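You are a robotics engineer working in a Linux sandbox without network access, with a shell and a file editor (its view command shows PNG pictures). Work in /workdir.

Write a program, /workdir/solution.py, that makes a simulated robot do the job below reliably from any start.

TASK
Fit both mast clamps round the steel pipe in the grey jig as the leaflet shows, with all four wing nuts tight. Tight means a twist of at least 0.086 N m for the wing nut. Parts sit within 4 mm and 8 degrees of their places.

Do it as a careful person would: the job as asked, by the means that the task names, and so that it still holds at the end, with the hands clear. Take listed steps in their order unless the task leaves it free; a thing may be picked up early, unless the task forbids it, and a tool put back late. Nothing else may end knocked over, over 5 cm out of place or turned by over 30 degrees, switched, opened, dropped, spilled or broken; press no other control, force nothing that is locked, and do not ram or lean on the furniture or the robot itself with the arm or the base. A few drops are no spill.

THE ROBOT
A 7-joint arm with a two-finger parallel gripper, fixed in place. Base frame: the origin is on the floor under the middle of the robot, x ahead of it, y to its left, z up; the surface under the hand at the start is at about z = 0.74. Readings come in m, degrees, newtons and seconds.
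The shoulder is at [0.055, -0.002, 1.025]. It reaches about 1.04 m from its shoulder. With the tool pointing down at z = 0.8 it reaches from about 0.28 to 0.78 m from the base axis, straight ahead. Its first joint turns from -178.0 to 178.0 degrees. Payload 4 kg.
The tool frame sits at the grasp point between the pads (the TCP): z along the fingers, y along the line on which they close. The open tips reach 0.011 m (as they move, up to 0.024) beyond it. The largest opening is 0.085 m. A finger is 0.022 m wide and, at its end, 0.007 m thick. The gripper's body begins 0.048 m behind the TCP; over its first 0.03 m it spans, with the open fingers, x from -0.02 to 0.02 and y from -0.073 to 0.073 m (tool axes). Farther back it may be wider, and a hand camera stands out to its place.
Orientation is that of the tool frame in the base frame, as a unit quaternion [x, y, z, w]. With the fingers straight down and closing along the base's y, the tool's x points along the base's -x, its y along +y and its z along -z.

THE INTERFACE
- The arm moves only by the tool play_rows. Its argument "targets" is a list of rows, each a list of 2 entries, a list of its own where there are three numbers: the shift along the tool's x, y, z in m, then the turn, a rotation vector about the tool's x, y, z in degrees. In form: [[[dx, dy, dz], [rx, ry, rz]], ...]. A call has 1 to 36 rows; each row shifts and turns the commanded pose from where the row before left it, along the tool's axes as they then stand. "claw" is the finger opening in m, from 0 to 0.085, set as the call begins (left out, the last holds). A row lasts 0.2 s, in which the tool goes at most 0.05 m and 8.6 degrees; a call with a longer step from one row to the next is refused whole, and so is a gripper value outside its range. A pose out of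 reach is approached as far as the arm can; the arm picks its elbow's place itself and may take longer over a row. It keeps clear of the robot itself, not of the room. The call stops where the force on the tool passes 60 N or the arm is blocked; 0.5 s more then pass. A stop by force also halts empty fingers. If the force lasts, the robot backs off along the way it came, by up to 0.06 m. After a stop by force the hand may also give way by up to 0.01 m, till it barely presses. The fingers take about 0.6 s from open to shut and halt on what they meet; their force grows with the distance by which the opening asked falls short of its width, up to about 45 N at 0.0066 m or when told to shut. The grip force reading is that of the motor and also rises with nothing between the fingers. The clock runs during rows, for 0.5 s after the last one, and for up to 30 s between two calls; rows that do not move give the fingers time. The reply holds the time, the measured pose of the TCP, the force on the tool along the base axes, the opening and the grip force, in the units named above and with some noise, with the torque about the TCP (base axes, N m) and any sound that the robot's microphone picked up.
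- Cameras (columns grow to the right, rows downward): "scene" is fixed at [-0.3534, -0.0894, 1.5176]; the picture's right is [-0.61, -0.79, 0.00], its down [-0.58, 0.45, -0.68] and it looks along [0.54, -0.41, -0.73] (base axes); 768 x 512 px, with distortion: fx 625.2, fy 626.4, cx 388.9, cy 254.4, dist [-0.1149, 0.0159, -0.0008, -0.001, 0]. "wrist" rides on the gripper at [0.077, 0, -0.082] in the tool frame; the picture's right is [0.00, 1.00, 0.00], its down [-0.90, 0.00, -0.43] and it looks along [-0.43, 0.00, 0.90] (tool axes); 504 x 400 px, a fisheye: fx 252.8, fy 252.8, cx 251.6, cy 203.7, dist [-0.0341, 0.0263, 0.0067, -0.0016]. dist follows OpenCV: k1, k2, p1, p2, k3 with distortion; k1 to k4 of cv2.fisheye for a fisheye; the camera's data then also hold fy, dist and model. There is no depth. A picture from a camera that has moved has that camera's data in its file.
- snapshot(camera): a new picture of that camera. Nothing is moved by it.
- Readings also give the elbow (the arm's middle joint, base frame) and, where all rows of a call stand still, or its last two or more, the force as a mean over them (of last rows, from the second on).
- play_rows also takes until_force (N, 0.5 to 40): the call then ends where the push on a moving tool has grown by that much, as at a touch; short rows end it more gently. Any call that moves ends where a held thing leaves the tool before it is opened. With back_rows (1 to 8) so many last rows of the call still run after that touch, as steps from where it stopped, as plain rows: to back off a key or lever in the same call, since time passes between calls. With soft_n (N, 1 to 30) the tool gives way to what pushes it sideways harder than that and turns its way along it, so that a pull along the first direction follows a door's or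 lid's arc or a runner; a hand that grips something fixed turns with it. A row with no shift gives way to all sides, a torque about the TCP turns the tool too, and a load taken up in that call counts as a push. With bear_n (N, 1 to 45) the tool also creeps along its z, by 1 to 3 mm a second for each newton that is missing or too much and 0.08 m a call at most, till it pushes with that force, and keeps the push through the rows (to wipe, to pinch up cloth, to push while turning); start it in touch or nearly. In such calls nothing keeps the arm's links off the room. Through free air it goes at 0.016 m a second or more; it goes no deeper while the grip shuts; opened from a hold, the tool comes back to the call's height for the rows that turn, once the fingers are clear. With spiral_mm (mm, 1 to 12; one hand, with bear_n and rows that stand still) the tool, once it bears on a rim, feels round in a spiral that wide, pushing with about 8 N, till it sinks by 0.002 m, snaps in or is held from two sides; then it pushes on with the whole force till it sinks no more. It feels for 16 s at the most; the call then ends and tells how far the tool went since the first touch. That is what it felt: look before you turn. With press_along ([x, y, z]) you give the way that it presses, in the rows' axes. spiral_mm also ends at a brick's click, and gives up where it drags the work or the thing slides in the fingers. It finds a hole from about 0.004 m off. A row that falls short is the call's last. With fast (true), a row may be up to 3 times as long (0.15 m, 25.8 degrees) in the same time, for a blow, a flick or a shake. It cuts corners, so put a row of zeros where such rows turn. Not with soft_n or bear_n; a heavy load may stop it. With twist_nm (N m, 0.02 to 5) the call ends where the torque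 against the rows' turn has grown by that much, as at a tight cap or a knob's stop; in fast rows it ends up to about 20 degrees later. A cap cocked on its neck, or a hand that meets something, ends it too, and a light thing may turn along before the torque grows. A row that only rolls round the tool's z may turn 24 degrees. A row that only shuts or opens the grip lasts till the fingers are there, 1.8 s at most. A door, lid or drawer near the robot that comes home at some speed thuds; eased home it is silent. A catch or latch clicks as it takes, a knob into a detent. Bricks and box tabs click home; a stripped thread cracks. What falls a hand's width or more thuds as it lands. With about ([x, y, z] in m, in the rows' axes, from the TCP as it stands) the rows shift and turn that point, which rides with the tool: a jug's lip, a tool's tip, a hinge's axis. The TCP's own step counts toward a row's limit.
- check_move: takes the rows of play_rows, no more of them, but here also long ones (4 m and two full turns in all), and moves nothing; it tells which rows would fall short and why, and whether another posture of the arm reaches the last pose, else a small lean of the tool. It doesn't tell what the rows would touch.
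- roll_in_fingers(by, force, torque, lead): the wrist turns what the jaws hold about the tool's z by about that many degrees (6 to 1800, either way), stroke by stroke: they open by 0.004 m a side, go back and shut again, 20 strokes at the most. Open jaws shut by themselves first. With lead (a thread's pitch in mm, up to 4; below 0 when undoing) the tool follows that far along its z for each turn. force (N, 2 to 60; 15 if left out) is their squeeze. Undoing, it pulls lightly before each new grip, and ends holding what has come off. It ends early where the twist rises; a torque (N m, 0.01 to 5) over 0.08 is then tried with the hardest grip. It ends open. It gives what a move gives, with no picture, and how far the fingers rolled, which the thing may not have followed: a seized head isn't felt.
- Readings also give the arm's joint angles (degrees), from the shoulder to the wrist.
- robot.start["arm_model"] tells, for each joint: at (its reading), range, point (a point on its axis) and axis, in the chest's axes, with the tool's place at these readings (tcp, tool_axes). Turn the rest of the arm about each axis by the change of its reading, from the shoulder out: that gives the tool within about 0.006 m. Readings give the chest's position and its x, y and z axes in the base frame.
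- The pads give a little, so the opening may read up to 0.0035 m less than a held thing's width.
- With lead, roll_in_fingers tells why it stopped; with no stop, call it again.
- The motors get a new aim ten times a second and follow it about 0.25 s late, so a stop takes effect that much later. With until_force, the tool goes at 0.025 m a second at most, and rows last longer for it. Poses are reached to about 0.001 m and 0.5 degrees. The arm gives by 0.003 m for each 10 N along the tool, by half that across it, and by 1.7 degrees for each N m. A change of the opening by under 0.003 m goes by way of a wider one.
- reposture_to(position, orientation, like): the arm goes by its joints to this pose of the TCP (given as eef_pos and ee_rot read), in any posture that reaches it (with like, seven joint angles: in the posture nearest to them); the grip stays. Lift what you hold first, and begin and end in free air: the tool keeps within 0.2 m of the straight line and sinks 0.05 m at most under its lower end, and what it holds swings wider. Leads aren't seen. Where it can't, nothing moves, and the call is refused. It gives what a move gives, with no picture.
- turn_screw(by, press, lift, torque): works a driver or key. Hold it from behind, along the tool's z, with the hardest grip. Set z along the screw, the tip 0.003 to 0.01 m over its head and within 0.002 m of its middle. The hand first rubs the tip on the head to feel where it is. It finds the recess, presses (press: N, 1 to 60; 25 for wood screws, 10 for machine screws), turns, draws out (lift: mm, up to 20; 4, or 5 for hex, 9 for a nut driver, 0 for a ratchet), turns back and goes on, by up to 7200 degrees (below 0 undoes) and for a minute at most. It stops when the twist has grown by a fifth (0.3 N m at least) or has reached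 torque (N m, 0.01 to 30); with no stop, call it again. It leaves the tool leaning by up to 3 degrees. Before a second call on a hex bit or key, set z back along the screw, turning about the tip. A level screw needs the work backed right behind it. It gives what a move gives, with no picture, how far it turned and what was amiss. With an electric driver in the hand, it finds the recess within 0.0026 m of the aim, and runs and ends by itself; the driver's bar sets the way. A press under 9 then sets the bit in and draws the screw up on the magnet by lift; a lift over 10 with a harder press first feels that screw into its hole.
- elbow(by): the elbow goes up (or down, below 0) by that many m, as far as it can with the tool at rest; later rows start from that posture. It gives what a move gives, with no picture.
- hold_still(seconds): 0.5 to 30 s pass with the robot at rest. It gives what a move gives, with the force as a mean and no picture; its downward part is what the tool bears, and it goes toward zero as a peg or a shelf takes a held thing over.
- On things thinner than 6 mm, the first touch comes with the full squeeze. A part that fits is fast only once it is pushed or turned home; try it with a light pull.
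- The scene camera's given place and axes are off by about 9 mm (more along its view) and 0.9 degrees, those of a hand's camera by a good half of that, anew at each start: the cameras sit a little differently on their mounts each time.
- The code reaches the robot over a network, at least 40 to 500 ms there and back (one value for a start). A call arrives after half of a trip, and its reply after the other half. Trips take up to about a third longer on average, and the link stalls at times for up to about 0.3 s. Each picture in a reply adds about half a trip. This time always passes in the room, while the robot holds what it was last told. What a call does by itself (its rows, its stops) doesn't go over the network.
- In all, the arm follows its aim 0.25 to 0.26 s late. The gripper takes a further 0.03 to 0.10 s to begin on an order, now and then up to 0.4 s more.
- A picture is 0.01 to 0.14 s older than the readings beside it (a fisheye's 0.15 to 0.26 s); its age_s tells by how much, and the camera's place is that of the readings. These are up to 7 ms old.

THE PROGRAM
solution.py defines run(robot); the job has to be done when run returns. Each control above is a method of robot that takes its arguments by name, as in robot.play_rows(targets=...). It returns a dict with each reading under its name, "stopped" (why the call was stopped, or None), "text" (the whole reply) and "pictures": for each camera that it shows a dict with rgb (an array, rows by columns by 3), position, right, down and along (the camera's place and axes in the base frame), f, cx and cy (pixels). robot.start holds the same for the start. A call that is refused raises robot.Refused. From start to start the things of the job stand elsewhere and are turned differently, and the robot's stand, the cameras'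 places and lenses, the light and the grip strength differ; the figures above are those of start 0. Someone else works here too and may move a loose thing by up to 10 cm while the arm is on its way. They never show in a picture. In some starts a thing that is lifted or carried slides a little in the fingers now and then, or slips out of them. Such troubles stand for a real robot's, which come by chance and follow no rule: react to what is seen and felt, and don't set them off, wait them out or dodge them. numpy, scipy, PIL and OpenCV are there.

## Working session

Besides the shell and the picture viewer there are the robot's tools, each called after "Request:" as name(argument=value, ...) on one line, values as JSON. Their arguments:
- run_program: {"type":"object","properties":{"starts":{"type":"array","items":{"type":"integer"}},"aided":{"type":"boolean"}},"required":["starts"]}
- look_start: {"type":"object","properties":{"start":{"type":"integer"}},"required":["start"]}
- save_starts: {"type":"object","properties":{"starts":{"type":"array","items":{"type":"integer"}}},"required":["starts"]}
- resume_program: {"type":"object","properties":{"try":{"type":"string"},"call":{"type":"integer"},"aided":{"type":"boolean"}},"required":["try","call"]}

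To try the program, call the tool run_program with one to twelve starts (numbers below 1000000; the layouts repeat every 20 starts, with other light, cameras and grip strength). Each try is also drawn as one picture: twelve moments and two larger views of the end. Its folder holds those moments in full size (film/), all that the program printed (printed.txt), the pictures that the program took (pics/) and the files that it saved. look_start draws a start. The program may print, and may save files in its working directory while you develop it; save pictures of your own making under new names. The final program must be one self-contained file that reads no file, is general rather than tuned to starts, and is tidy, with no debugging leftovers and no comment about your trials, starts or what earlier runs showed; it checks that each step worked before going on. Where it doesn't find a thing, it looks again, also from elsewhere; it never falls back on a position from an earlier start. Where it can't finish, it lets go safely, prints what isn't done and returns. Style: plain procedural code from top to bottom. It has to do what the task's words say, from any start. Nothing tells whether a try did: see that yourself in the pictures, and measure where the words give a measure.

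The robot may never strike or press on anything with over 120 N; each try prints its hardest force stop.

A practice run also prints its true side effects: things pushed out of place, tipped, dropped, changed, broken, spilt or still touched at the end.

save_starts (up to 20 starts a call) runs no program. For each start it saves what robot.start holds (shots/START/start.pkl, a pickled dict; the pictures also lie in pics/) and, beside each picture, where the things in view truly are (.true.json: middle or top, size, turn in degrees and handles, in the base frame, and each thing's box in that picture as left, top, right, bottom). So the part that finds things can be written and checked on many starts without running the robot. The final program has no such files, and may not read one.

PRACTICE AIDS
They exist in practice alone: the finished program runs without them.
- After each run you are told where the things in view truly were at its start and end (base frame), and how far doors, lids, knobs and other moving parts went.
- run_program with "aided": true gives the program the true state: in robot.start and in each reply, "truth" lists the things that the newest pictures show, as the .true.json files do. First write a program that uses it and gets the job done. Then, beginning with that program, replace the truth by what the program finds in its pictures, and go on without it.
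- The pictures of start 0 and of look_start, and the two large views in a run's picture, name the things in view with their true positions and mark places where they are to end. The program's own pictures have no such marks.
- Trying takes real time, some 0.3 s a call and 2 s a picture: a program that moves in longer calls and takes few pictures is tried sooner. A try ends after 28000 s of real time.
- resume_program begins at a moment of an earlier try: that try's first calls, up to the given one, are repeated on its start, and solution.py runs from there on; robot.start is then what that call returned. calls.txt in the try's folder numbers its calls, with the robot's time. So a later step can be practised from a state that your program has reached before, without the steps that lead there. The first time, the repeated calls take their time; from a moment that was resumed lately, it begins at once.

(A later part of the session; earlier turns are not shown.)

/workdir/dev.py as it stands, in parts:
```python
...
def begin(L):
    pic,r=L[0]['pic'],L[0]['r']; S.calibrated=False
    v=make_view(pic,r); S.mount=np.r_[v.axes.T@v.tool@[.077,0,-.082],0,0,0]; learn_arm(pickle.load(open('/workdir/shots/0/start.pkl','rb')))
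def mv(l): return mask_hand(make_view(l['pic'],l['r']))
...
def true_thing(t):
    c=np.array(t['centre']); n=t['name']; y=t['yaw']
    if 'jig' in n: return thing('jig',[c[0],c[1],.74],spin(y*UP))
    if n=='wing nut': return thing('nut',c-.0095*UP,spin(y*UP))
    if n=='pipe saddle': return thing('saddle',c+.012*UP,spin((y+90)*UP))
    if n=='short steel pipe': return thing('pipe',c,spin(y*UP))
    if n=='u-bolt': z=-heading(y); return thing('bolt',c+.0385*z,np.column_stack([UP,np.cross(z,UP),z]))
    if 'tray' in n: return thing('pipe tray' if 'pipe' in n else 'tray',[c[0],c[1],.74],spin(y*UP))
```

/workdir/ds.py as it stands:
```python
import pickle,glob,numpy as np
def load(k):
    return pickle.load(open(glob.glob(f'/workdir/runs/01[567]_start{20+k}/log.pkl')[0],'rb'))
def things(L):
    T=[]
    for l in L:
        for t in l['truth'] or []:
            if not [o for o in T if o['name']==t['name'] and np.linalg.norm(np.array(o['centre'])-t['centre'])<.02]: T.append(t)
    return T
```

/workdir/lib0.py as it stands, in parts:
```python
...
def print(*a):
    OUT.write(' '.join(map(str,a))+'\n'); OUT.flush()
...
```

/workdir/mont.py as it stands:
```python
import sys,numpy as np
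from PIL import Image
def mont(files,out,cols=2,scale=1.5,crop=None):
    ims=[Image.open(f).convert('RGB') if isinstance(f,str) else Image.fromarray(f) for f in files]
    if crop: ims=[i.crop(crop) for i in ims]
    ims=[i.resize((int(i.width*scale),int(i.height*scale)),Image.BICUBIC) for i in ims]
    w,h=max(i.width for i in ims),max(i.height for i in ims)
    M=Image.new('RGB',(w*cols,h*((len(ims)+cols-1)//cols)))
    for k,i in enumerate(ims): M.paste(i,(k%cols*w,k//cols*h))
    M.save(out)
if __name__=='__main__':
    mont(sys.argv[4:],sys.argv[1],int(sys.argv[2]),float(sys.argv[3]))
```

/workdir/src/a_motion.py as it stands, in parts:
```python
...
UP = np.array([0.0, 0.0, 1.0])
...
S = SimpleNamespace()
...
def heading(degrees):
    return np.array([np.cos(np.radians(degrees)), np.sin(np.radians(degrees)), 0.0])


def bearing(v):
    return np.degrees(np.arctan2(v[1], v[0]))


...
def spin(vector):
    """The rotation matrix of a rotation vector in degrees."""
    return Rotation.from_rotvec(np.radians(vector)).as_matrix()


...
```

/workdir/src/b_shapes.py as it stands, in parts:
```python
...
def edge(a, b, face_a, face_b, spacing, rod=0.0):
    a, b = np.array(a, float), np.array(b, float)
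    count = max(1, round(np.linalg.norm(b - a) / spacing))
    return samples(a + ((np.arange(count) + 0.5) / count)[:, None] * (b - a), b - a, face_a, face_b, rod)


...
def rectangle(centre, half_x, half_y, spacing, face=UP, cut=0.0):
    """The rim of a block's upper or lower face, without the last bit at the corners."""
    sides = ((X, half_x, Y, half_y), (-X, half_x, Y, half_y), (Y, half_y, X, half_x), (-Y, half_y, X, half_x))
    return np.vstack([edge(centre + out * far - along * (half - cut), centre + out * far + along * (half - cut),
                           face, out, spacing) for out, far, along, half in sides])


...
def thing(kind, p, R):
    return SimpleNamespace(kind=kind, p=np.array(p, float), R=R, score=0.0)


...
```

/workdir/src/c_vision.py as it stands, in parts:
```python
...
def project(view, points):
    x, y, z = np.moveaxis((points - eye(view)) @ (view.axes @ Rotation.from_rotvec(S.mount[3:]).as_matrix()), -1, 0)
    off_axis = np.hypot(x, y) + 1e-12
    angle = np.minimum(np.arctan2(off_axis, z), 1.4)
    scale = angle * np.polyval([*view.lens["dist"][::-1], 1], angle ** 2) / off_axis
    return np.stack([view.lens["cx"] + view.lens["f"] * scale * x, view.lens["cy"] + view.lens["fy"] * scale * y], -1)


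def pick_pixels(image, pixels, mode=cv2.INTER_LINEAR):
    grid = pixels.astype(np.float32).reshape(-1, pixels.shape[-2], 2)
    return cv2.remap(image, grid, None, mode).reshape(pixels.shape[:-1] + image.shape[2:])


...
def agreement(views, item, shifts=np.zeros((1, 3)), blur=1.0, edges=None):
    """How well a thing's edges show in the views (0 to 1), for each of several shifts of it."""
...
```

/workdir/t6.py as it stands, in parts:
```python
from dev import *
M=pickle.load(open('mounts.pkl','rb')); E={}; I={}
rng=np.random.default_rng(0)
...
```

View /workdir/pics/a.png

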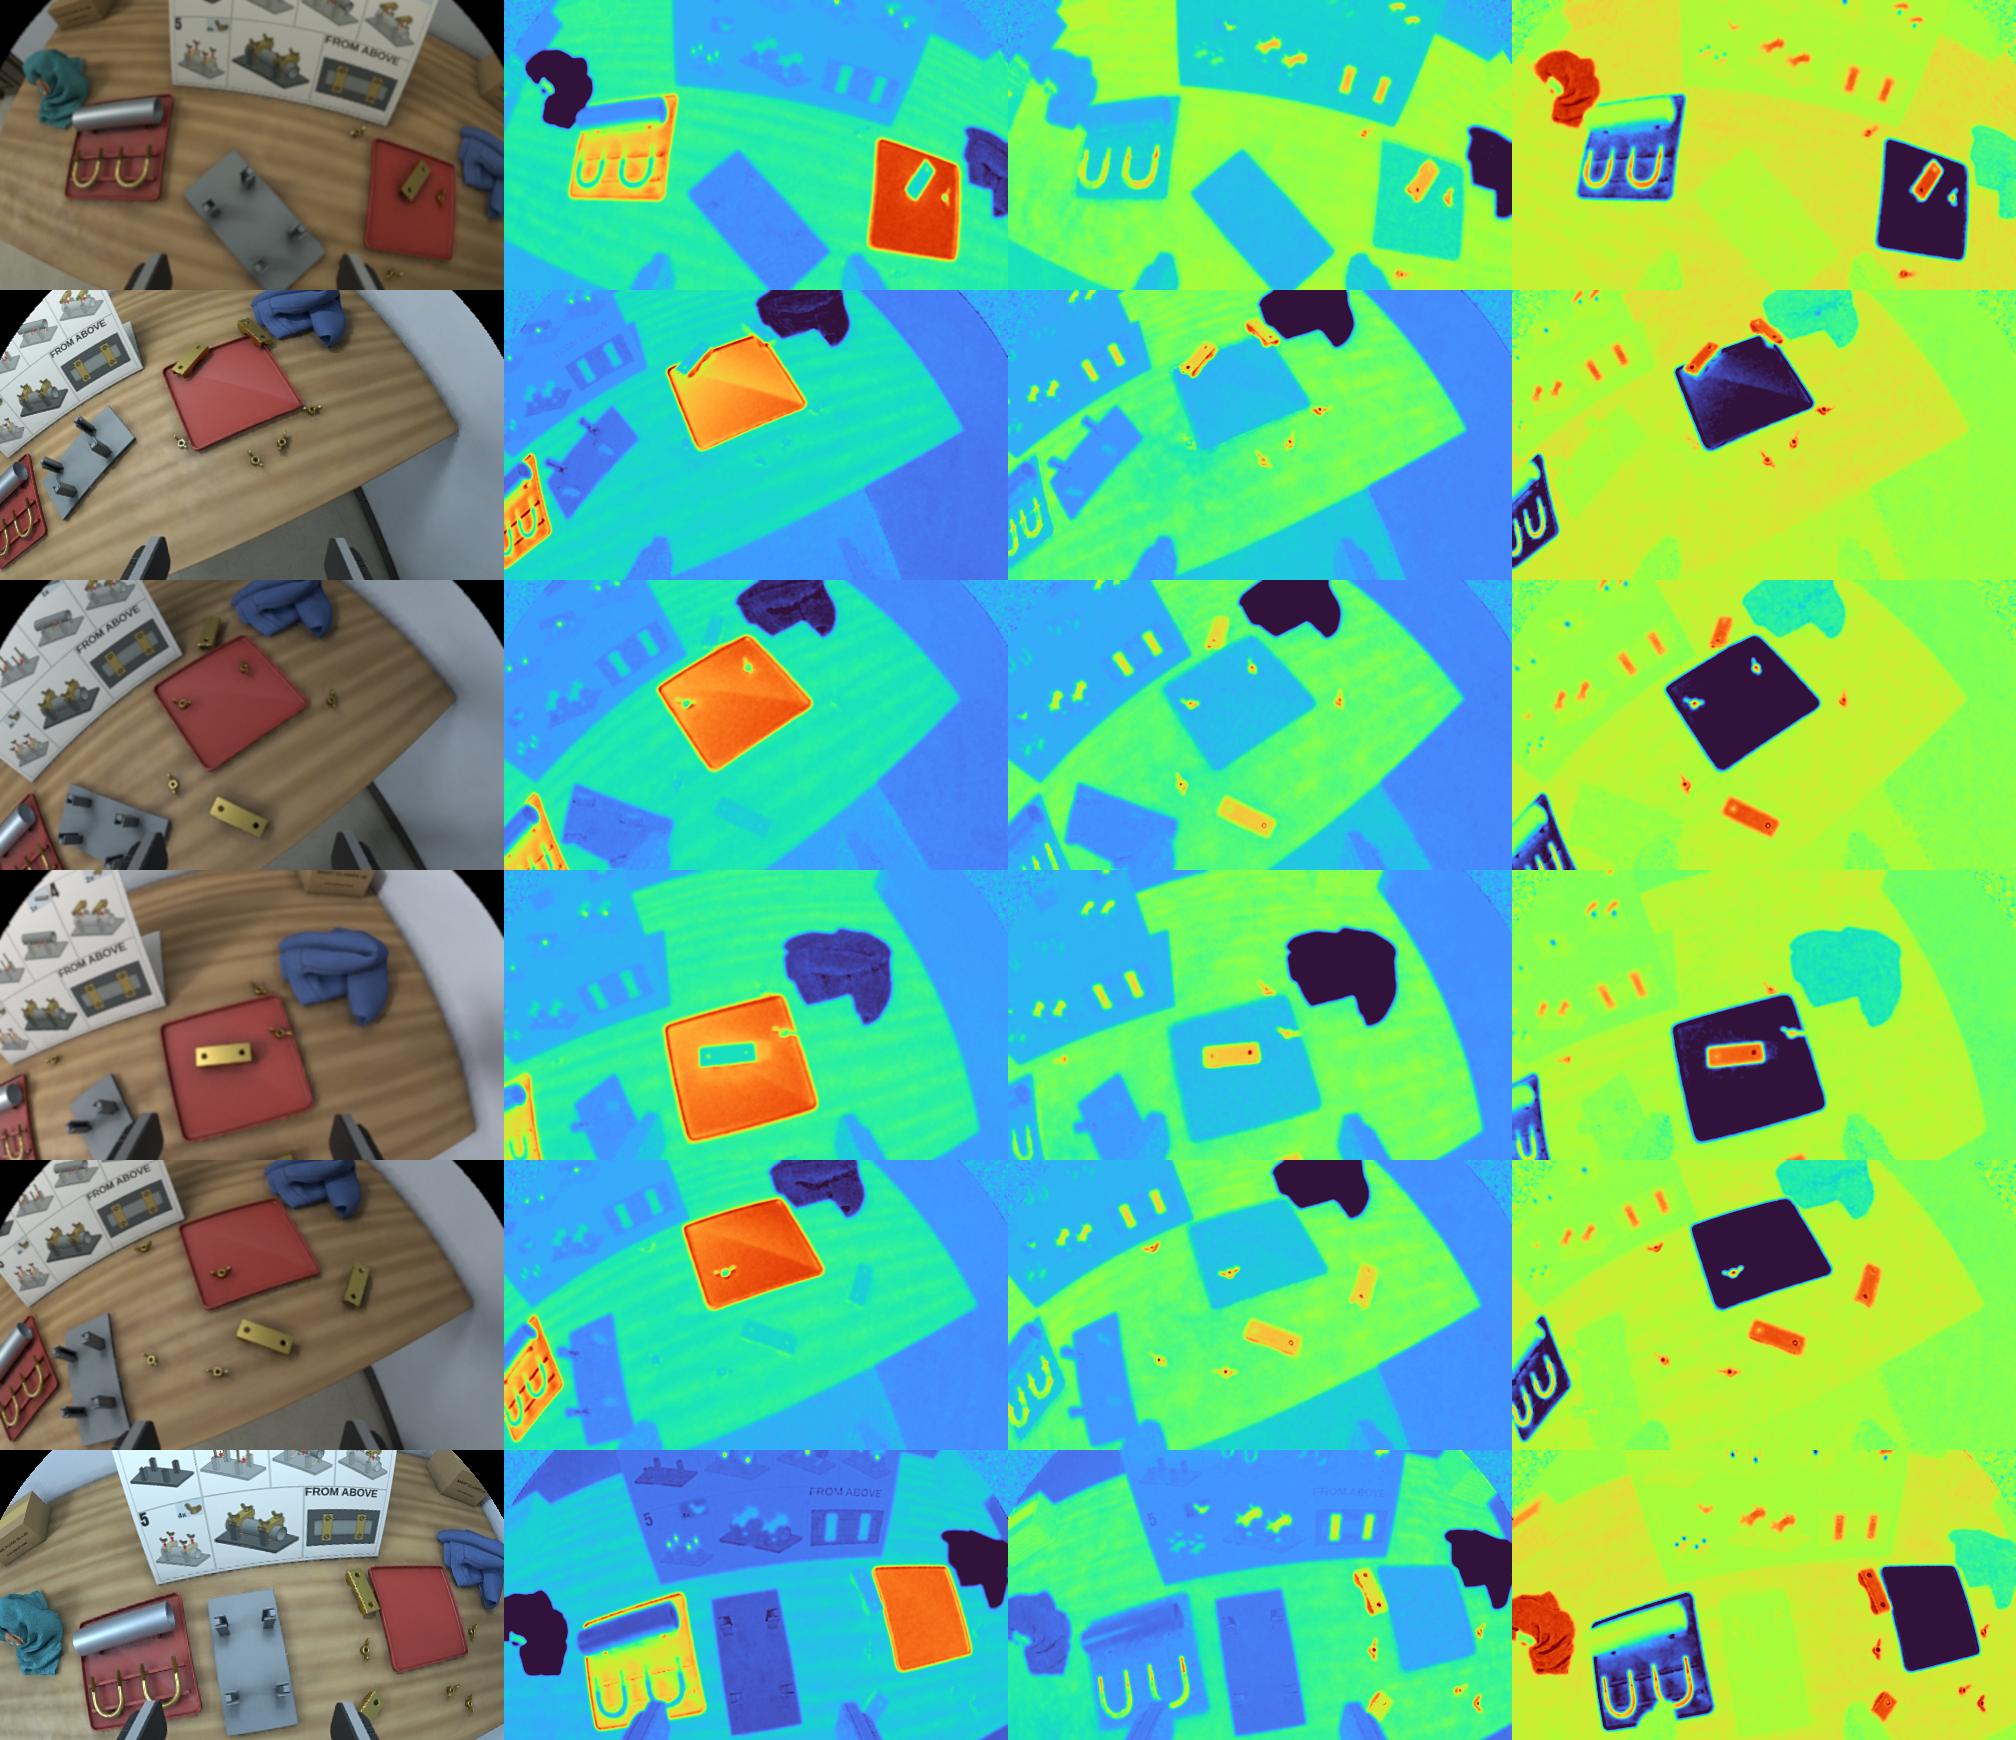

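```bash
cd /workdir; cat > t8.py <<'EOF'
from dev import *
M=pickle.load(open('mounts.pkl','rb')); D=[]
for k in range(0,20,2):
    L=load(k); begin(L); S.mount=M[k][0]; S.calibrated=True; T=things(L)
    D.append((S.mount,[mv(l) for l in L if l['name'] in('survey','jig') or 'thing' in l and l['name']!='u-bolt'],T))
def ev(kind,name,edges,get):
    o=[]
    for m,V,T in D:
        S.mount=m
        for t in T:
            if t['name']==name:
                it=get(t); vs=sorted([v for v in V if pick_pixels(v.free,project(v,it.p[None]),0)[0]],key=lambda v:np.linalg.norm(eye(v)-it.p))[:5] if kind!='leaflet' else V[:4]
                o.append(agreement(vs,it,edges=edges)[0])
    return np.mean(o)
from scipy.optimize import minimize
for kind,name,x0 in (('tray','red saddle tray',[104,99,12]),('pipe tray','red pipe tray',[106.5,101.5,12])):
    o=minimize(lambda x:-ev(kind,name,rectangle(x[2]/1e3*UP,x[0]/1e3,x[1]/1e3,.006,cut=.012),true_thing),x0,method='Nelder-Mead',options=dict(maxfev=70,initial_simplex=np.array(x0)+np.vstack([np.zeros(3),-np.eye(3)]))); print(kind,o.x,o.fun)
def leaf(t):
    c=np.array(t['centre']); n=heading(t['yaw']+90); n*=np.sign(n@(c-S.shoulder)); return thing('leaflet',[c[0],c[1],.74],spin((bearing(n)-90)*UP))
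def le(x):
    x=np.array(x)/1e3; return np.vstack([edge([-.21,x[0],x[2]],[.21,x[0],x[2]],-Y,-Y,.01)]+[edge([s*.21,x[0],0],[s*.21,x[1],.265],-Y,-Y,.01) for s in(1,-1)])
for y1 in (-20,0,20,50,90): print(y1,[round(ev('leaflet','mast clamps leaflet',le([y0,y1,0]),leaf),2) for y0 in (-100,-96.5,-93,-90)])
EOF
python t8.py
```

```text
tray [105.57 100.13  10.18] -0.9417167530373778
pipe tray [107.81 102.06  11.39] -0.9072021137929802
-20 [np.float64(0.52), np.float64(0.64), np.float64(0.71), np.float64(0.68)]
0 [np.float64(0.55), np.float64(0.67), np.float64(0.75), np.float64(0.72)]
20 [np.float64(0.59), np.float64(0.72), np.float64(0.8), np.float64(0.76)]
50 [np.float64(0.71), np.float64(0.82), np.float64(0.86), np.float64(0.8)]
90 [np.float64(0.6), np.float64(0.68), np.float64(0.72), np.float64(0.66)]
```

```bash
cd /workdir && ls && ls src && cat src/a_motion.py
```

```text
cal0.npy
cal0.py
dev.py
ds.py
exp1.py
exp2.py
exp3.py
exp4.py
exp5.py
exp6.py
exp7.py
exp8.py
geo.py
geo2.py
lay.py
lay2.py
lib0.py
mont.py
mounts.pkl
pics
runs
shots
show.py
solution.py
src
start0
t1.py
t2.py
t3.py
t4.py
t5.py
t6.py
t7.py
t8.py
vis0.py
a_motion.py
b_shapes.py
c_vision.py
collect.py
dbg.py
"""Fits two mast clamps round a steel pipe in a jig: U-bolts, pipe, saddles, wing nuts."""
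from itertools import product
from types import SimpleNamespace

import cv2
import numpy as np
from scipy import ndimage
from scipy.optimize import least_squares
from scipy.spatial.transform import Rotation

UP = np.array([0.0, 0.0, 1.0])
STILL = [[0.0, 0.0, 0.0], [0.0, 0.0, 0.0]]

# What the program knows: the robot, its last reply, its commanded pose and the things found.
S = SimpleNamespace()


class Setback(Exception):
    """A step did not work out; it may be tried again."""


# ---------------------------------------------------------------- geometry

def unit(v):
    return v / (np.linalg.norm(v, axis=-1, keepdims=True) + 1e-12)


def heading(degrees):
    return np.array([np.cos(np.radians(degrees)), np.sin(np.radians(degrees)), 0.0])


def bearing(v):
    return np.degrees(np.arctan2(v[1], v[0]))


def wrap(degrees, period=360):
    return (degrees + period / 2) % period - period / 2


def spin(vector):
    """The rotation matrix of a rotation vector in degrees."""
    return Rotation.from_rotvec(np.radians(vector)).as_matrix()


def turn_between(R0, R1):
    """The rotation vector in degrees, in the axes of R0, that leads to R1."""
    return np.degrees(Rotation.from_matrix(R0.T @ R1).as_rotvec())


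def pointing_down(yaw, lean=0.0, toward=0.0):
    """Tool axes with x heading to yaw, the back of the hand then leaning toward a heading."""
    R = np.column_stack([heading(yaw), heading(yaw - 90), -UP])
    return spin(lean * heading(toward + 90)) @ R


# ---------------------------------------------------------------- the arm

def learn_arm(start):
    model = start["arm_model"]
    point = np.array(model["point"])
    S.shoulder = np.array(start["chest position"]) + [point[0][0], point[0][1], point[1][2]]
    S.upper_arm = np.linalg.norm(point[3] - point[1])
    S.forearm = np.linalg.norm(point[5] - point[3])
    S.hand_length = np.linalg.norm(model["tcp"] - point[5])


def azimuth(p):
    return bearing(p - S.shoulder)


def radius(p):
    return np.linalg.norm((p - S.shoulder)[:2])


def posture(p, R):
    """With the elbow up: the wrist's distance from the shoulder, its bend and its twist."""
    wrist = p - S.hand_length * R[:, 2] - S.shoulder
    stretch = np.linalg.norm(wrist)
    inner = (stretch ** 2 + S.forearm ** 2 - S.upper_arm ** 2) / (2 * stretch * S.forearm)
    slope = np.arcsin(wrist[2] / stretch) - np.arccos(np.clip(inner, -1, 1))
    forearm = np.cos(slope) * heading(bearing(wrist)) + np.sin(slope) * UP
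    hinge = np.cross(forearm, R[:, 2])
    bend = np.degrees(np.arccos(forearm @ R[:, 2]))
    return stretch, bend, np.degrees(np.arctan2(R[:, 0] @ hinge, -R[:, 1] @ hinge))


def reachable(p, R):
    stretch, bend, twist = posture(p, R)
    return (0.265 < stretch < S.upper_arm + S.forearm - 0.006 and 18 < bend < 112
            and abs(twist) < 168 and radius(p) > 0.28)


def with_twist(p, R, twist):
    """The tool axes R rolled so that the last joint reads this twist."""
    return R @ spin((posture(p, R)[2] - twist) * UP)


def drawn_in(p, R):
    """The place p, moved along the arm's radius if that is needed to reach it."""
    out = heading(azimuth(p))
    for shift in sorted(np.arange(-0.3, 0.3, 0.005), key=abs):
        if reachable(p + shift * out, with_twist(p + shift * out, R, 0)):
            return p + shift * out
    return p


def measured():
    return np.array(S.reply["eef_pos"]), Rotation.from_quat(S.reply["ee_rot"]).as_matrix()


def twist_now():
    return S.reply["joint angles"][6]


def follow(poses, **options):
    """Leads the tool through these poses. Returns why it was stopped, or None."""
    for first in range(0, len(poses), 36):
        rows = []
        for p, R in poses[first:first + 36]:
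            rows.append([(S.R.T @ (p - S.p)).tolist(), turn_between(S.R, R).tolist()])
            S.p, S.R = p, R
        S.reply = S.robot.play_rows(targets=rows, **options)
        note("rows", len(rows), options)
        p, R = measured()
        astray = np.linalg.norm(p - S.p) > 0.012 or np.linalg.norm(turn_between(R, S.R)) > 4
        stopped = S.reply["stopped"] or ("fell short" if astray or "out of reach" in S.reply["text"] else None)
        if stopped:
            S.p, S.R = p, R
            return stopped
    return None


def must(stopped):
    if stopped:
        raise Setback("a move was stopped: " + stopped)


def eased(count):
    """Fractions of a way, in about count even steps with a gentler first and last one."""
    steps = np.ones(max(1, int(np.ceil(count))))
    if len(steps) > 1:
        steps = np.r_[0.4, steps, 0.4]
    return np.cumsum(steps) / steps.sum()


def line(p0, R0, p1, R1, step=0.04):
    turn = turn_between(R0, R1)
    count = max(np.linalg.norm(p1 - p0) / step, np.linalg.norm(turn) / 8)
    return [(p0 + t * (p1 - p0), R0 @ spin(t * turn)) for t in eased(count)]


def arc(p0, R0, p1, R1):
    """Poses round the robot from one pose to another that keep the last joint in its range."""
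    twist0, twist1 = posture(p0, R0)[2], posture(p1, R1)[2]
    if R0 is S.R:
        twist0 = twist_now() + wrap(twist0 - twist_now())
    swing = wrap(azimuth(p1) - azimuth(p0))

    def pose(t):
        p = S.shoulder + (radius(p0) + t * (radius(p1) - radius(p0))) * heading(azimuth(p0) + t * swing)
        p[2] = p0[2] + t * (p1[2] - p0[2])
        z = unit((1 - t) * R0[:, 2] + t * R1[:, 2])
        x = unit(np.cross(heading(azimuth(p) + 90), z))
        return p, with_twist(p, np.column_stack([x, np.cross(z, x), z]), twist0 + t * (twist1 - twist0))

    fine = [pose(t) for t in np.linspace(0, 1, 61)]
    cost = np.cumsum([0] + [max(np.linalg.norm(b[0] - a[0]) / 0.042, np.linalg.norm(turn_between(a[1], b[1])) / 7.6) + 1e-9
                            for a, b in zip(fine, fine[1:])])
    return [pose(np.interp(t * cost[-1], cost, np.linspace(0, 1, 61))) for t in eased(cost[-1])]


def move(p, R=None, step=0.04, **options):
    """Goes in a straight line."""
    return follow(line(S.p, S.R, p, S.R if R is None else R, step), **options)


def rest(rows=2, **options):
    return follow([(S.p, S.R)] * rows, **options)


def settle(p, R, within=0.0004):
    """Goes to a pose close by and takes out what the readings show to be missing."""
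    must(follow(line(S.p, S.R, p, R) + [(p, R)]))
    for _ in range(3):
        at, axes = measured()
        if np.linalg.norm(p - at) < within and np.linalg.norm(turn_between(axes, R)) < 0.5:
            return
        pose = (S.p + p - at, S.R @ spin(turn_between(axes, R)))
        must(follow(line(S.p, S.R, *pose) + [pose]))


def roll(degrees, feed=0.0, about=np.zeros(3), before=0, after=0, **options):
    """Rolls the tool round its z, through the point about, feeding it along z."""
    count = int(np.ceil(abs(degrees) / 22.5))
    poses = []
    for t in np.arange(1, count + 1) / count:
        R = S.R @ spin(t * degrees * UP)
        poses.append((S.p + S.R @ (about + t * feed * UP) - R @ about, R))
    return follow([(S.p, S.R)] * before + poses + poses[-1:] * after, **options)


def mean_force():
    """The force on the tool at rest."""
    must(rest(3))
    text = S.reply["text"]
    if "mean force: [" not in text:
        return np.array(S.reply["ft_force"])
    return np.array(text.split("mean force: [")[1].split("]")[0].split(","), float)


def raise_elbow():
    """Brings the arm into the posture with the elbow up that all moves are planned for."""
    joints = S.reply["joint angles"]
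    if abs(joints[2]) < 15 and abs(joints[4]) < 15 and abs(twist_now()) < 165:
        return
    twist = np.clip(twist_now(), -120, 120)
    p = S.p.copy()
    R = with_twist(p, pointing_down(0), twist)
    like = [azimuth(p), 22, 0, 82, 0, 76, float(twist)]
    S.reply = S.robot.reposture_to(position=p.tolist(), orientation=Rotation.from_matrix(R).as_quat().tolist(), like=like)
    S.p, S.R = measured()
    note("repost")
```

```bash
cd /workdir && cat src/b_shapes.py && cat src/c_vision.py
```

```text
# ---------------------------------------------------------------- shapes
# A thing has a kind, a place p and axes R. Its shape is a table of edge samples for finding it
# in pictures: point, tangent, the normals of the two faces that meet there, and a rod's radius.

X, Y = np.array([1.0, 0.0, 0.0]), np.array([0.0, 1.0, 0.0])
PLATE_TOP, POST_TOP, POST_X = 0.011, 0.066, 0.052
LEG_Y, ROD, BOLT_LENGTH, BOLT_TIPS = 0.0285, 0.004, 0.077, 0.088
PIPE_RADIUS, PIPE_AXIS = 0.024, 0.044
SADDLE_HEIGHT, SADDLE_TOP = 0.024, 0.079
HUB_TOP = 0.0095
TRAY_FLOOR, TRAY_RIM, RAIL_TOP = 0.004, 0.013, 0.014


def samples(points, tangents, face_a, face_b, rod=0.0):
    points = np.asarray(points, float)
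    columns = [np.broadcast_to(np.asarray(v, float), points.shape) for v in (points, unit(tangents), face_a, face_b)]
    return np.hstack(columns + [np.full((len(points), 1), rod)])


def edge(a, b, face_a, face_b, spacing, rod=0.0):
    a, b = np.array(a, float), np.array(b, float)
    count = max(1, round(np.linalg.norm(b - a) / spacing))
    return samples(a + ((np.arange(count) + 0.5) / count)[:, None] * (b - a), b - a, face_a, face_b, rod)


def circle(centre, size, count, u=X, v=Y, hole=False):
    """The rim of a disc, or of a hole, whose face looks along u x v."""
    angle = 2 * np.pi * (np.arange(count)[:, None] + 0.5) / count
    out, face = np.cos(angle) * u + np.sin(angle) * v, np.cross(u, v)
    return samples(centre + size * out, np.cross(face, out), face, face if hole else out)


def rod_sides(a, b, size, spacing):
    return np.vstack([edge(a, b, UP, -UP, spacing, side * size) for side in (1, -1)])


def rectangle(centre, half_x, half_y, spacing, face=UP, cut=0.0):
    """The rim of a block's upper or lower face, without the last bit at the corners."""
    sides = ((X, half_x, Y, half_y), (-X, half_x, Y, half_y), (Y, half_y, X, half_x), (-Y, half_y, X, half_x))
    return np.vstack([edge(centre + out * far - along * (half - cut), centre + out * far + along * (half - cut),
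                           face, out, spacing) for out, far, along, half in sides])


def jig_edges():
    """Origin on the table under its middle, x along the pipe."""
    return np.vstack([rectangle(PLATE_TOP * UP, 0.11, 0.055, 0.006, cut=0.002),
                      rectangle(0 * UP, 0.11, 0.055, 0.012, -UP, cut=0.002)])


def tray_edges(half_x, half_y):
    return rectangle(TRAY_RIM * UP, half_x, half_y, 0.006, cut=0.012)


def bolt_line(count):
    """Points on the centre line of a U-bolt's bend, with their tangents."""
    angle = np.pi * (np.arange(count)[:, None] + 0.5) / count
    out = np.cos(angle) * Y - np.sin(angle) * UP
    return (LEG_Y + ROD - BOLT_LENGTH) * UP + LEG_Y * out, np.cross(X, out)


def bolt_edges():
    """Origin between its tips, y across the legs, z out of the tips."""
    parts = [samples(*bolt_line(22), UP, -UP, side * ROD) for side in (1, -1)]
    for tip in (LEG_Y * Y, -LEG_Y * Y):
        parts += [rod_sides(tip, tip + (LEG_Y + ROD - BOLT_LENGTH) * UP, ROD, 0.004), circle(tip, 0.0036, 12)]
    return np.vstack(parts)


def pipe_edges():
    """Origin in its middle, x along it."""
    return np.vstack([rod_sides(-0.09 * X, 0.09 * X, PIPE_RADIUS, 0.006),
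                      circle(0.09 * X, PIPE_RADIUS, 36, Y, UP), circle(-0.09 * X, PIPE_RADIUS, 36, UP, Y)])


def saddle_edges():
    """Origin in the middle of its top, x along it."""
    parts = []
    wall = np.array([[-41, -2], [-41, -16], [-31, -24], [-20, -24], [-12, -15], [0, -12],
                     [12, -15], [20, -24], [31, -24], [41, -16], [41, -2]]) / 1000
    for side in (1, -1):
        parts += [edge([-0.04, side * 0.014, -0.001], [0.04, side * 0.014, -0.001], UP, side * Y, 0.003),
                  edge([side * 0.041, -0.013, 0], [side * 0.041, 0.013, 0], UP, side * X, 0.002),
                  circle(side * LEG_Y * X, 0.005, 16, hole=True)]
        corners = np.insert(wall, 1, side * 0.014, axis=1)
        parts += [edge(a, b, side * Y - 0.2 * UP, side * Y - 0.2 * UP, 0.004) for a, b in zip(corners, corners[1:])]
    return np.vstack(parts)


def nut_edges():
    """Origin in the middle of its foot, x along the wings."""
    foot = circle(0 * UP, 0.008, 20, Y, X)
    foot[:, 11] = 0.15
    parts = [circle(HUB_TOP * UP, 0.004, 20, hole=True), circle(HUB_TOP * UP, 0.0064, 20), foot]
    lobe = np.array([[7.5, 10.5], [11, 16.5], [14, 18.7], [17, 17.8], [19, 14], [15.5, 6.5], [8.5, 3]]) / 1000
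    for end, side in product((1, -1), repeat=2):
        corners = np.insert(lobe * [end, 1], 1, side * 0.0015, axis=1)
        for a, b in zip(corners, corners[1:]):
            parts.append(edge(a, b, unit(np.cross(b - a, end * Y)), side * Y, 0.0022))
        parts.append(edge([end * 0.0188, 0, 0.015], [end * 0.0188, side * 0.0012, 0.015], UP, end * X, 0.001))
    return np.vstack(parts)


EDGES = {"jig": jig_edges(), "bolt": bolt_edges(), "pipe": pipe_edges(), "saddle": saddle_edges(), "nut": nut_edges(),
         "pipe tray": tray_edges(0.1065, 0.1015), "tray": tray_edges(0.104, 0.099)}


def thing(kind, p, R):
    return SimpleNamespace(kind=kind, p=np.array(p, float), R=R, score=0.0)


def finger_tip(opening):
    """How far the finger tips reach beyond the TCP."""
    return 0.011 + np.sqrt(0.05715 ** 2 - (opening / 2 - 0.0052) ** 2) - 0.0433


def hand_boxes(opening):
    """The hand as boxes in the tool's axes, each as its lowest and highest corner. The fingers come first."""
    tip, y = finger_tip(opening), opening / 2
    finger = np.array([[[-0.011, y, tip - 0.016], [0.011, y + 0.0075, tip]],
                       [[-0.011, y, tip - 0.030], [0.011, y + 0.016, tip - 0.016]],
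                       [[-0.014, y, tip - 0.040], [0.014, y + 0.025, tip - 0.030]],
                       [[-0.020, y - 0.004, tip - 0.062], [0.020, y + 0.033, tip - 0.040]],
                       [[-0.020, 0.005, -0.100], [0.020, max(0.066, y + 0.032), tip - 0.062]]])
    other = np.sort(finger * [1, -1, 1], axis=1)
    body = [[[-0.038, -0.043, -0.160], [0.038, 0.043, -0.064]],
            [[0.030, -0.020, -0.112], [0.098, 0.020, -0.066]],
            [[-0.065, -0.048, -0.200], [0.085, 0.048, -0.105]],
            [[-0.050, -0.050, -0.360], [0.050, 0.050, -0.200]]]
    return np.concatenate([np.stack([finger, other], axis=1).reshape(-1, 2, 3), body])


# ---------------------------------------------------------------- pictures

def make_view(picture, reply):
    """A wrist picture with its colour measures and the pose of the tool that took it."""
    view = SimpleNamespace(lens=picture, opening=reply["opening"], tcp=np.array(reply["eef_pos"]),
                           tool=Rotation.from_quat(reply["ee_rot"]).as_matrix())
    u, _, v = np.linalg.svd(np.column_stack([picture["right"], picture["down"], picture["along"]]))
    view.axes = u @ v
    red, green, blue = np.log(picture["rgb"].astype(np.float32) + 10).transpose(2, 0, 1)
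    view.colour = np.dstack([(red + green + blue) / 3, red - green, green - blue])
    view.slopes = {}
    for blur in (1.0, 2.0):
        smooth = cv2.GaussianBlur(view.colour * CHANNEL_WEIGHT, (0, 0), blur) * blur / 8
        dx, dy = cv2.Sobel(smooth, -1, 1, 0), cv2.Sobel(smooth, -1, 0, 1)
        view.slopes[blur] = np.dstack([(dx * dx).sum(2), (dx * dy).sum(2), (dy * dy).sum(2)])
    return view


CHANNEL_WEIGHT = np.array([0.7, 1.0, 1.4], np.float32)


def mask_hand(view):
    """Marks the pixels that show the room: inside the lens's circle and not covered by the hand."""
    height, width = view.colour.shape[:2]
    hidden = np.zeros((height, width), np.uint8)
    grid = np.array(list(product(np.linspace(0, 1, 4), repeat=3)))
    for low, high in hand_boxes(view.opening)[:11]:
        corners = project(view, view.tcp + (low + grid * (high - low)) @ view.tool.T)
        cv2.fillConvexPoly(hidden, cv2.convexHull(np.round(corners).astype(np.int32)), 1)
    margin = 3 if S.calibrated else 31
    view.free = 1 - cv2.dilate(hidden, np.ones((margin, margin), np.uint8))
    rows, columns = np.mgrid[:height, :width]
    view.free[np.hypot(columns - view.lens["cx"], rows - view.lens["cy"]) > 1.12 * view.lens["f"]] = 0
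    view.free[:2], view.free[-2:], view.free[:, :2], view.free[:, -2:] = 0, 0, 0, 0
    return view


def look():
    """Takes a wrist picture with the arm at rest."""
    must(rest(1))
    picture = S.robot.snapshot(camera="wrist")["pictures"]["wrist"]
    keep(picture)
    return mask_hand(make_view(picture, S.reply))


def eye(view):
    return view.tcp + view.axes @ S.mount[:3]


def project(view, points):
    x, y, z = np.moveaxis((points - eye(view)) @ (view.axes @ Rotation.from_rotvec(S.mount[3:]).as_matrix()), -1, 0)
    off_axis = np.hypot(x, y) + 1e-12
    angle = np.minimum(np.arctan2(off_axis, z), 1.4)
    scale = angle * np.polyval([*view.lens["dist"][::-1], 1], angle ** 2) / off_axis
    return np.stack([view.lens["cx"] + view.lens["f"] * scale * x, view.lens["cy"] + view.lens["fy"] * scale * y], -1)


def pick_pixels(image, pixels, mode=cv2.INTER_LINEAR):
    grid = pixels.astype(np.float32).reshape(-1, pixels.shape[-2], 2)
    return cv2.remap(image, grid, None, mode).reshape(pixels.shape[:-1] + image.shape[2:])


def outline(view, item, edges):
    """The edge points of a thing that show in a view (in its own axes), their pixels and normals there."""
    to_eye = unit((eye(view) - item.p) @ item.R - edges[:, :3])
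    points = edges[:, :3] + edges[:, 12:] * unit(np.cross(edges[:, 3:6], to_eye))
    shows = np.maximum((edges[:, 6:9] * to_eye).sum(1), (edges[:, 9:12] * to_eye).sum(1)) > 0.02
    shows = (shows | (edges[:, 12] != 0)) & (np.abs((edges[:, 3:6] * to_eye).sum(1)) < 0.93)
    points, tangents = points[shows], edges[shows, 3:6]
    pixels = project(view, item.p + points @ item.R.T)
    along = unit(project(view, item.p + (points + 1e-4 * tangents) @ item.R.T) - pixels)
    return points, pixels, along[:, ::-1] * [1, -1]


def edge_match(view, pixels, normals, blur):
    """For each pixel: how well an edge with this normal is there (0 to 1), and whether it can be seen."""
    xx, xy, yy = np.moveaxis(pick_pixels(view.slopes[blur], pixels), -1, 0)
    nx, ny = normals.T
    across = np.maximum(xx * nx * nx + 2 * xy * nx * ny + yy * ny * ny, 0)
    seen = pick_pixels(view.free, pixels, cv2.INTER_NEAREST)
    return seen * np.tanh(np.sqrt(across) / 0.07) * (across / (xx + yy + 1e-9)) ** 2, seen


def agreement(views, item, shifts=np.zeros((1, 3)), blur=1.0, edges=None):
    """How well a thing's edges show in the views (0 to 1), for each of several shifts of it."""
    total, count = np.zeros(len(shifts)), np.zeros(len(shifts))
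    for view in views:
        points, _, normals = outline(view, item, EDGES[item.kind] if edges is None else edges)
        match, seen = edge_match(view, project(view, item.p + points @ item.R.T + shifts[:, None]), normals, blur)
        total += match.sum(1)
        count += np.maximum(seen.sum(1), 0.5 * len(points) / len(views))
    return total / count


def edge_offsets(view, pixels, normals, reach):
    """How far along each normal the nearest strong edge lies, in pixels, and how much to trust it."""
    steps = np.arange(-reach - 2, reach + 2.1, 0.5)
    profile = pick_pixels(view.colour, pixels[:, None] + steps[:, None] * normals[:, None], cv2.INTER_CUBIC)
    slope = np.linalg.norm(ndimage.gaussian_filter1d(profile * CHANNEL_WEIGHT, 1.2, axis=1, order=1), axis=2) * 2
    peak = (slope >= np.roll(slope, 1, 1)) & (slope >= np.roll(slope, -1, 1)) & (np.abs(steps) <= reach)
    merit = peak * np.tanh(slope / 0.12) * np.exp(-(steps / reach) ** 2)
    row, best = np.arange(len(pixels)), np.clip(merit.argmax(1), 1, len(steps) - 2)
    before, at, after = slope[row, best - 1], slope[row, best], slope[row, best + 1]
    offset = steps[best] + 0.25 * np.clip((after - before) / (2 * at - before - after + 1e-9), -1, 1)
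    found = pixels + offset[:, None] * normals
    return offset, (merit[row, best] > 0) * edge_match(view, found, normals, 1.0)[0]


def fit_edges(views, item, freedom, reaches=(4, 3, 2, 1.5, 1.5), edges=None, mount=None):
    """Moves a thing so that its edges lie on those in the views. Each row of freedom is a way it may
    move, as large as is likely: a shift in m and a turn in degrees. With mount, the camera may move too."""
    edges = EDGES[item.kind] if edges is None else edges
    p, R, mount0, ways = item.p, item.R, S.mount, len(freedom)

    def apply(x):
        change = x[:ways] @ freedom
        item.p, item.R = p + change[:3], spin(change[3:]) @ R
        if mount is not None:
            S.mount = mount0 + x[ways:] * mount

    x = np.zeros(ways + (0 if mount is None else 6))
    for reach in reaches:
        pairs = []
        for view in views:
            points, pixels, normals = outline(view, item, edges)
            offset, trust = edge_offsets(view, pixels, normals, reach)
            pairs.append((view, points, normals, pixels + offset[:, None] * normals, trust))
        trust = np.concatenate([pair[4] for pair in pairs])

        def misses(x):
            apply(x)
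            return np.concatenate([((project(view, item.p + points @ item.R.T) - found) * normals).sum(1)
                                   for view, points, normals, found, _ in pairs])

        miss = misses(x)
        slope = np.column_stack([(misses(x + 0.01 * way) - miss) / 0.01 for way in np.eye(len(x))])
        step = np.zeros(len(x))
        for _ in range(5):
            weight = trust / (1 + ((miss + slope @ step) / (0.35 * reach)) ** 2)
            step = -np.linalg.solve(slope.T * weight @ slope + np.eye(len(x)), slope.T * weight @ miss + x)
        x = x + step
        apply(x)
    item.score = agreement(views, item, edges=edges)[0]
    return item


def loose(across=0.01, up=0.0, yaw=5.0, tilt=0.0):
    """The freedom of a thing that lies somewhere."""
    sizes = np.array([across, across, up, tilt, tilt, yaw])
    return np.diag(sizes)[sizes > 0]
```

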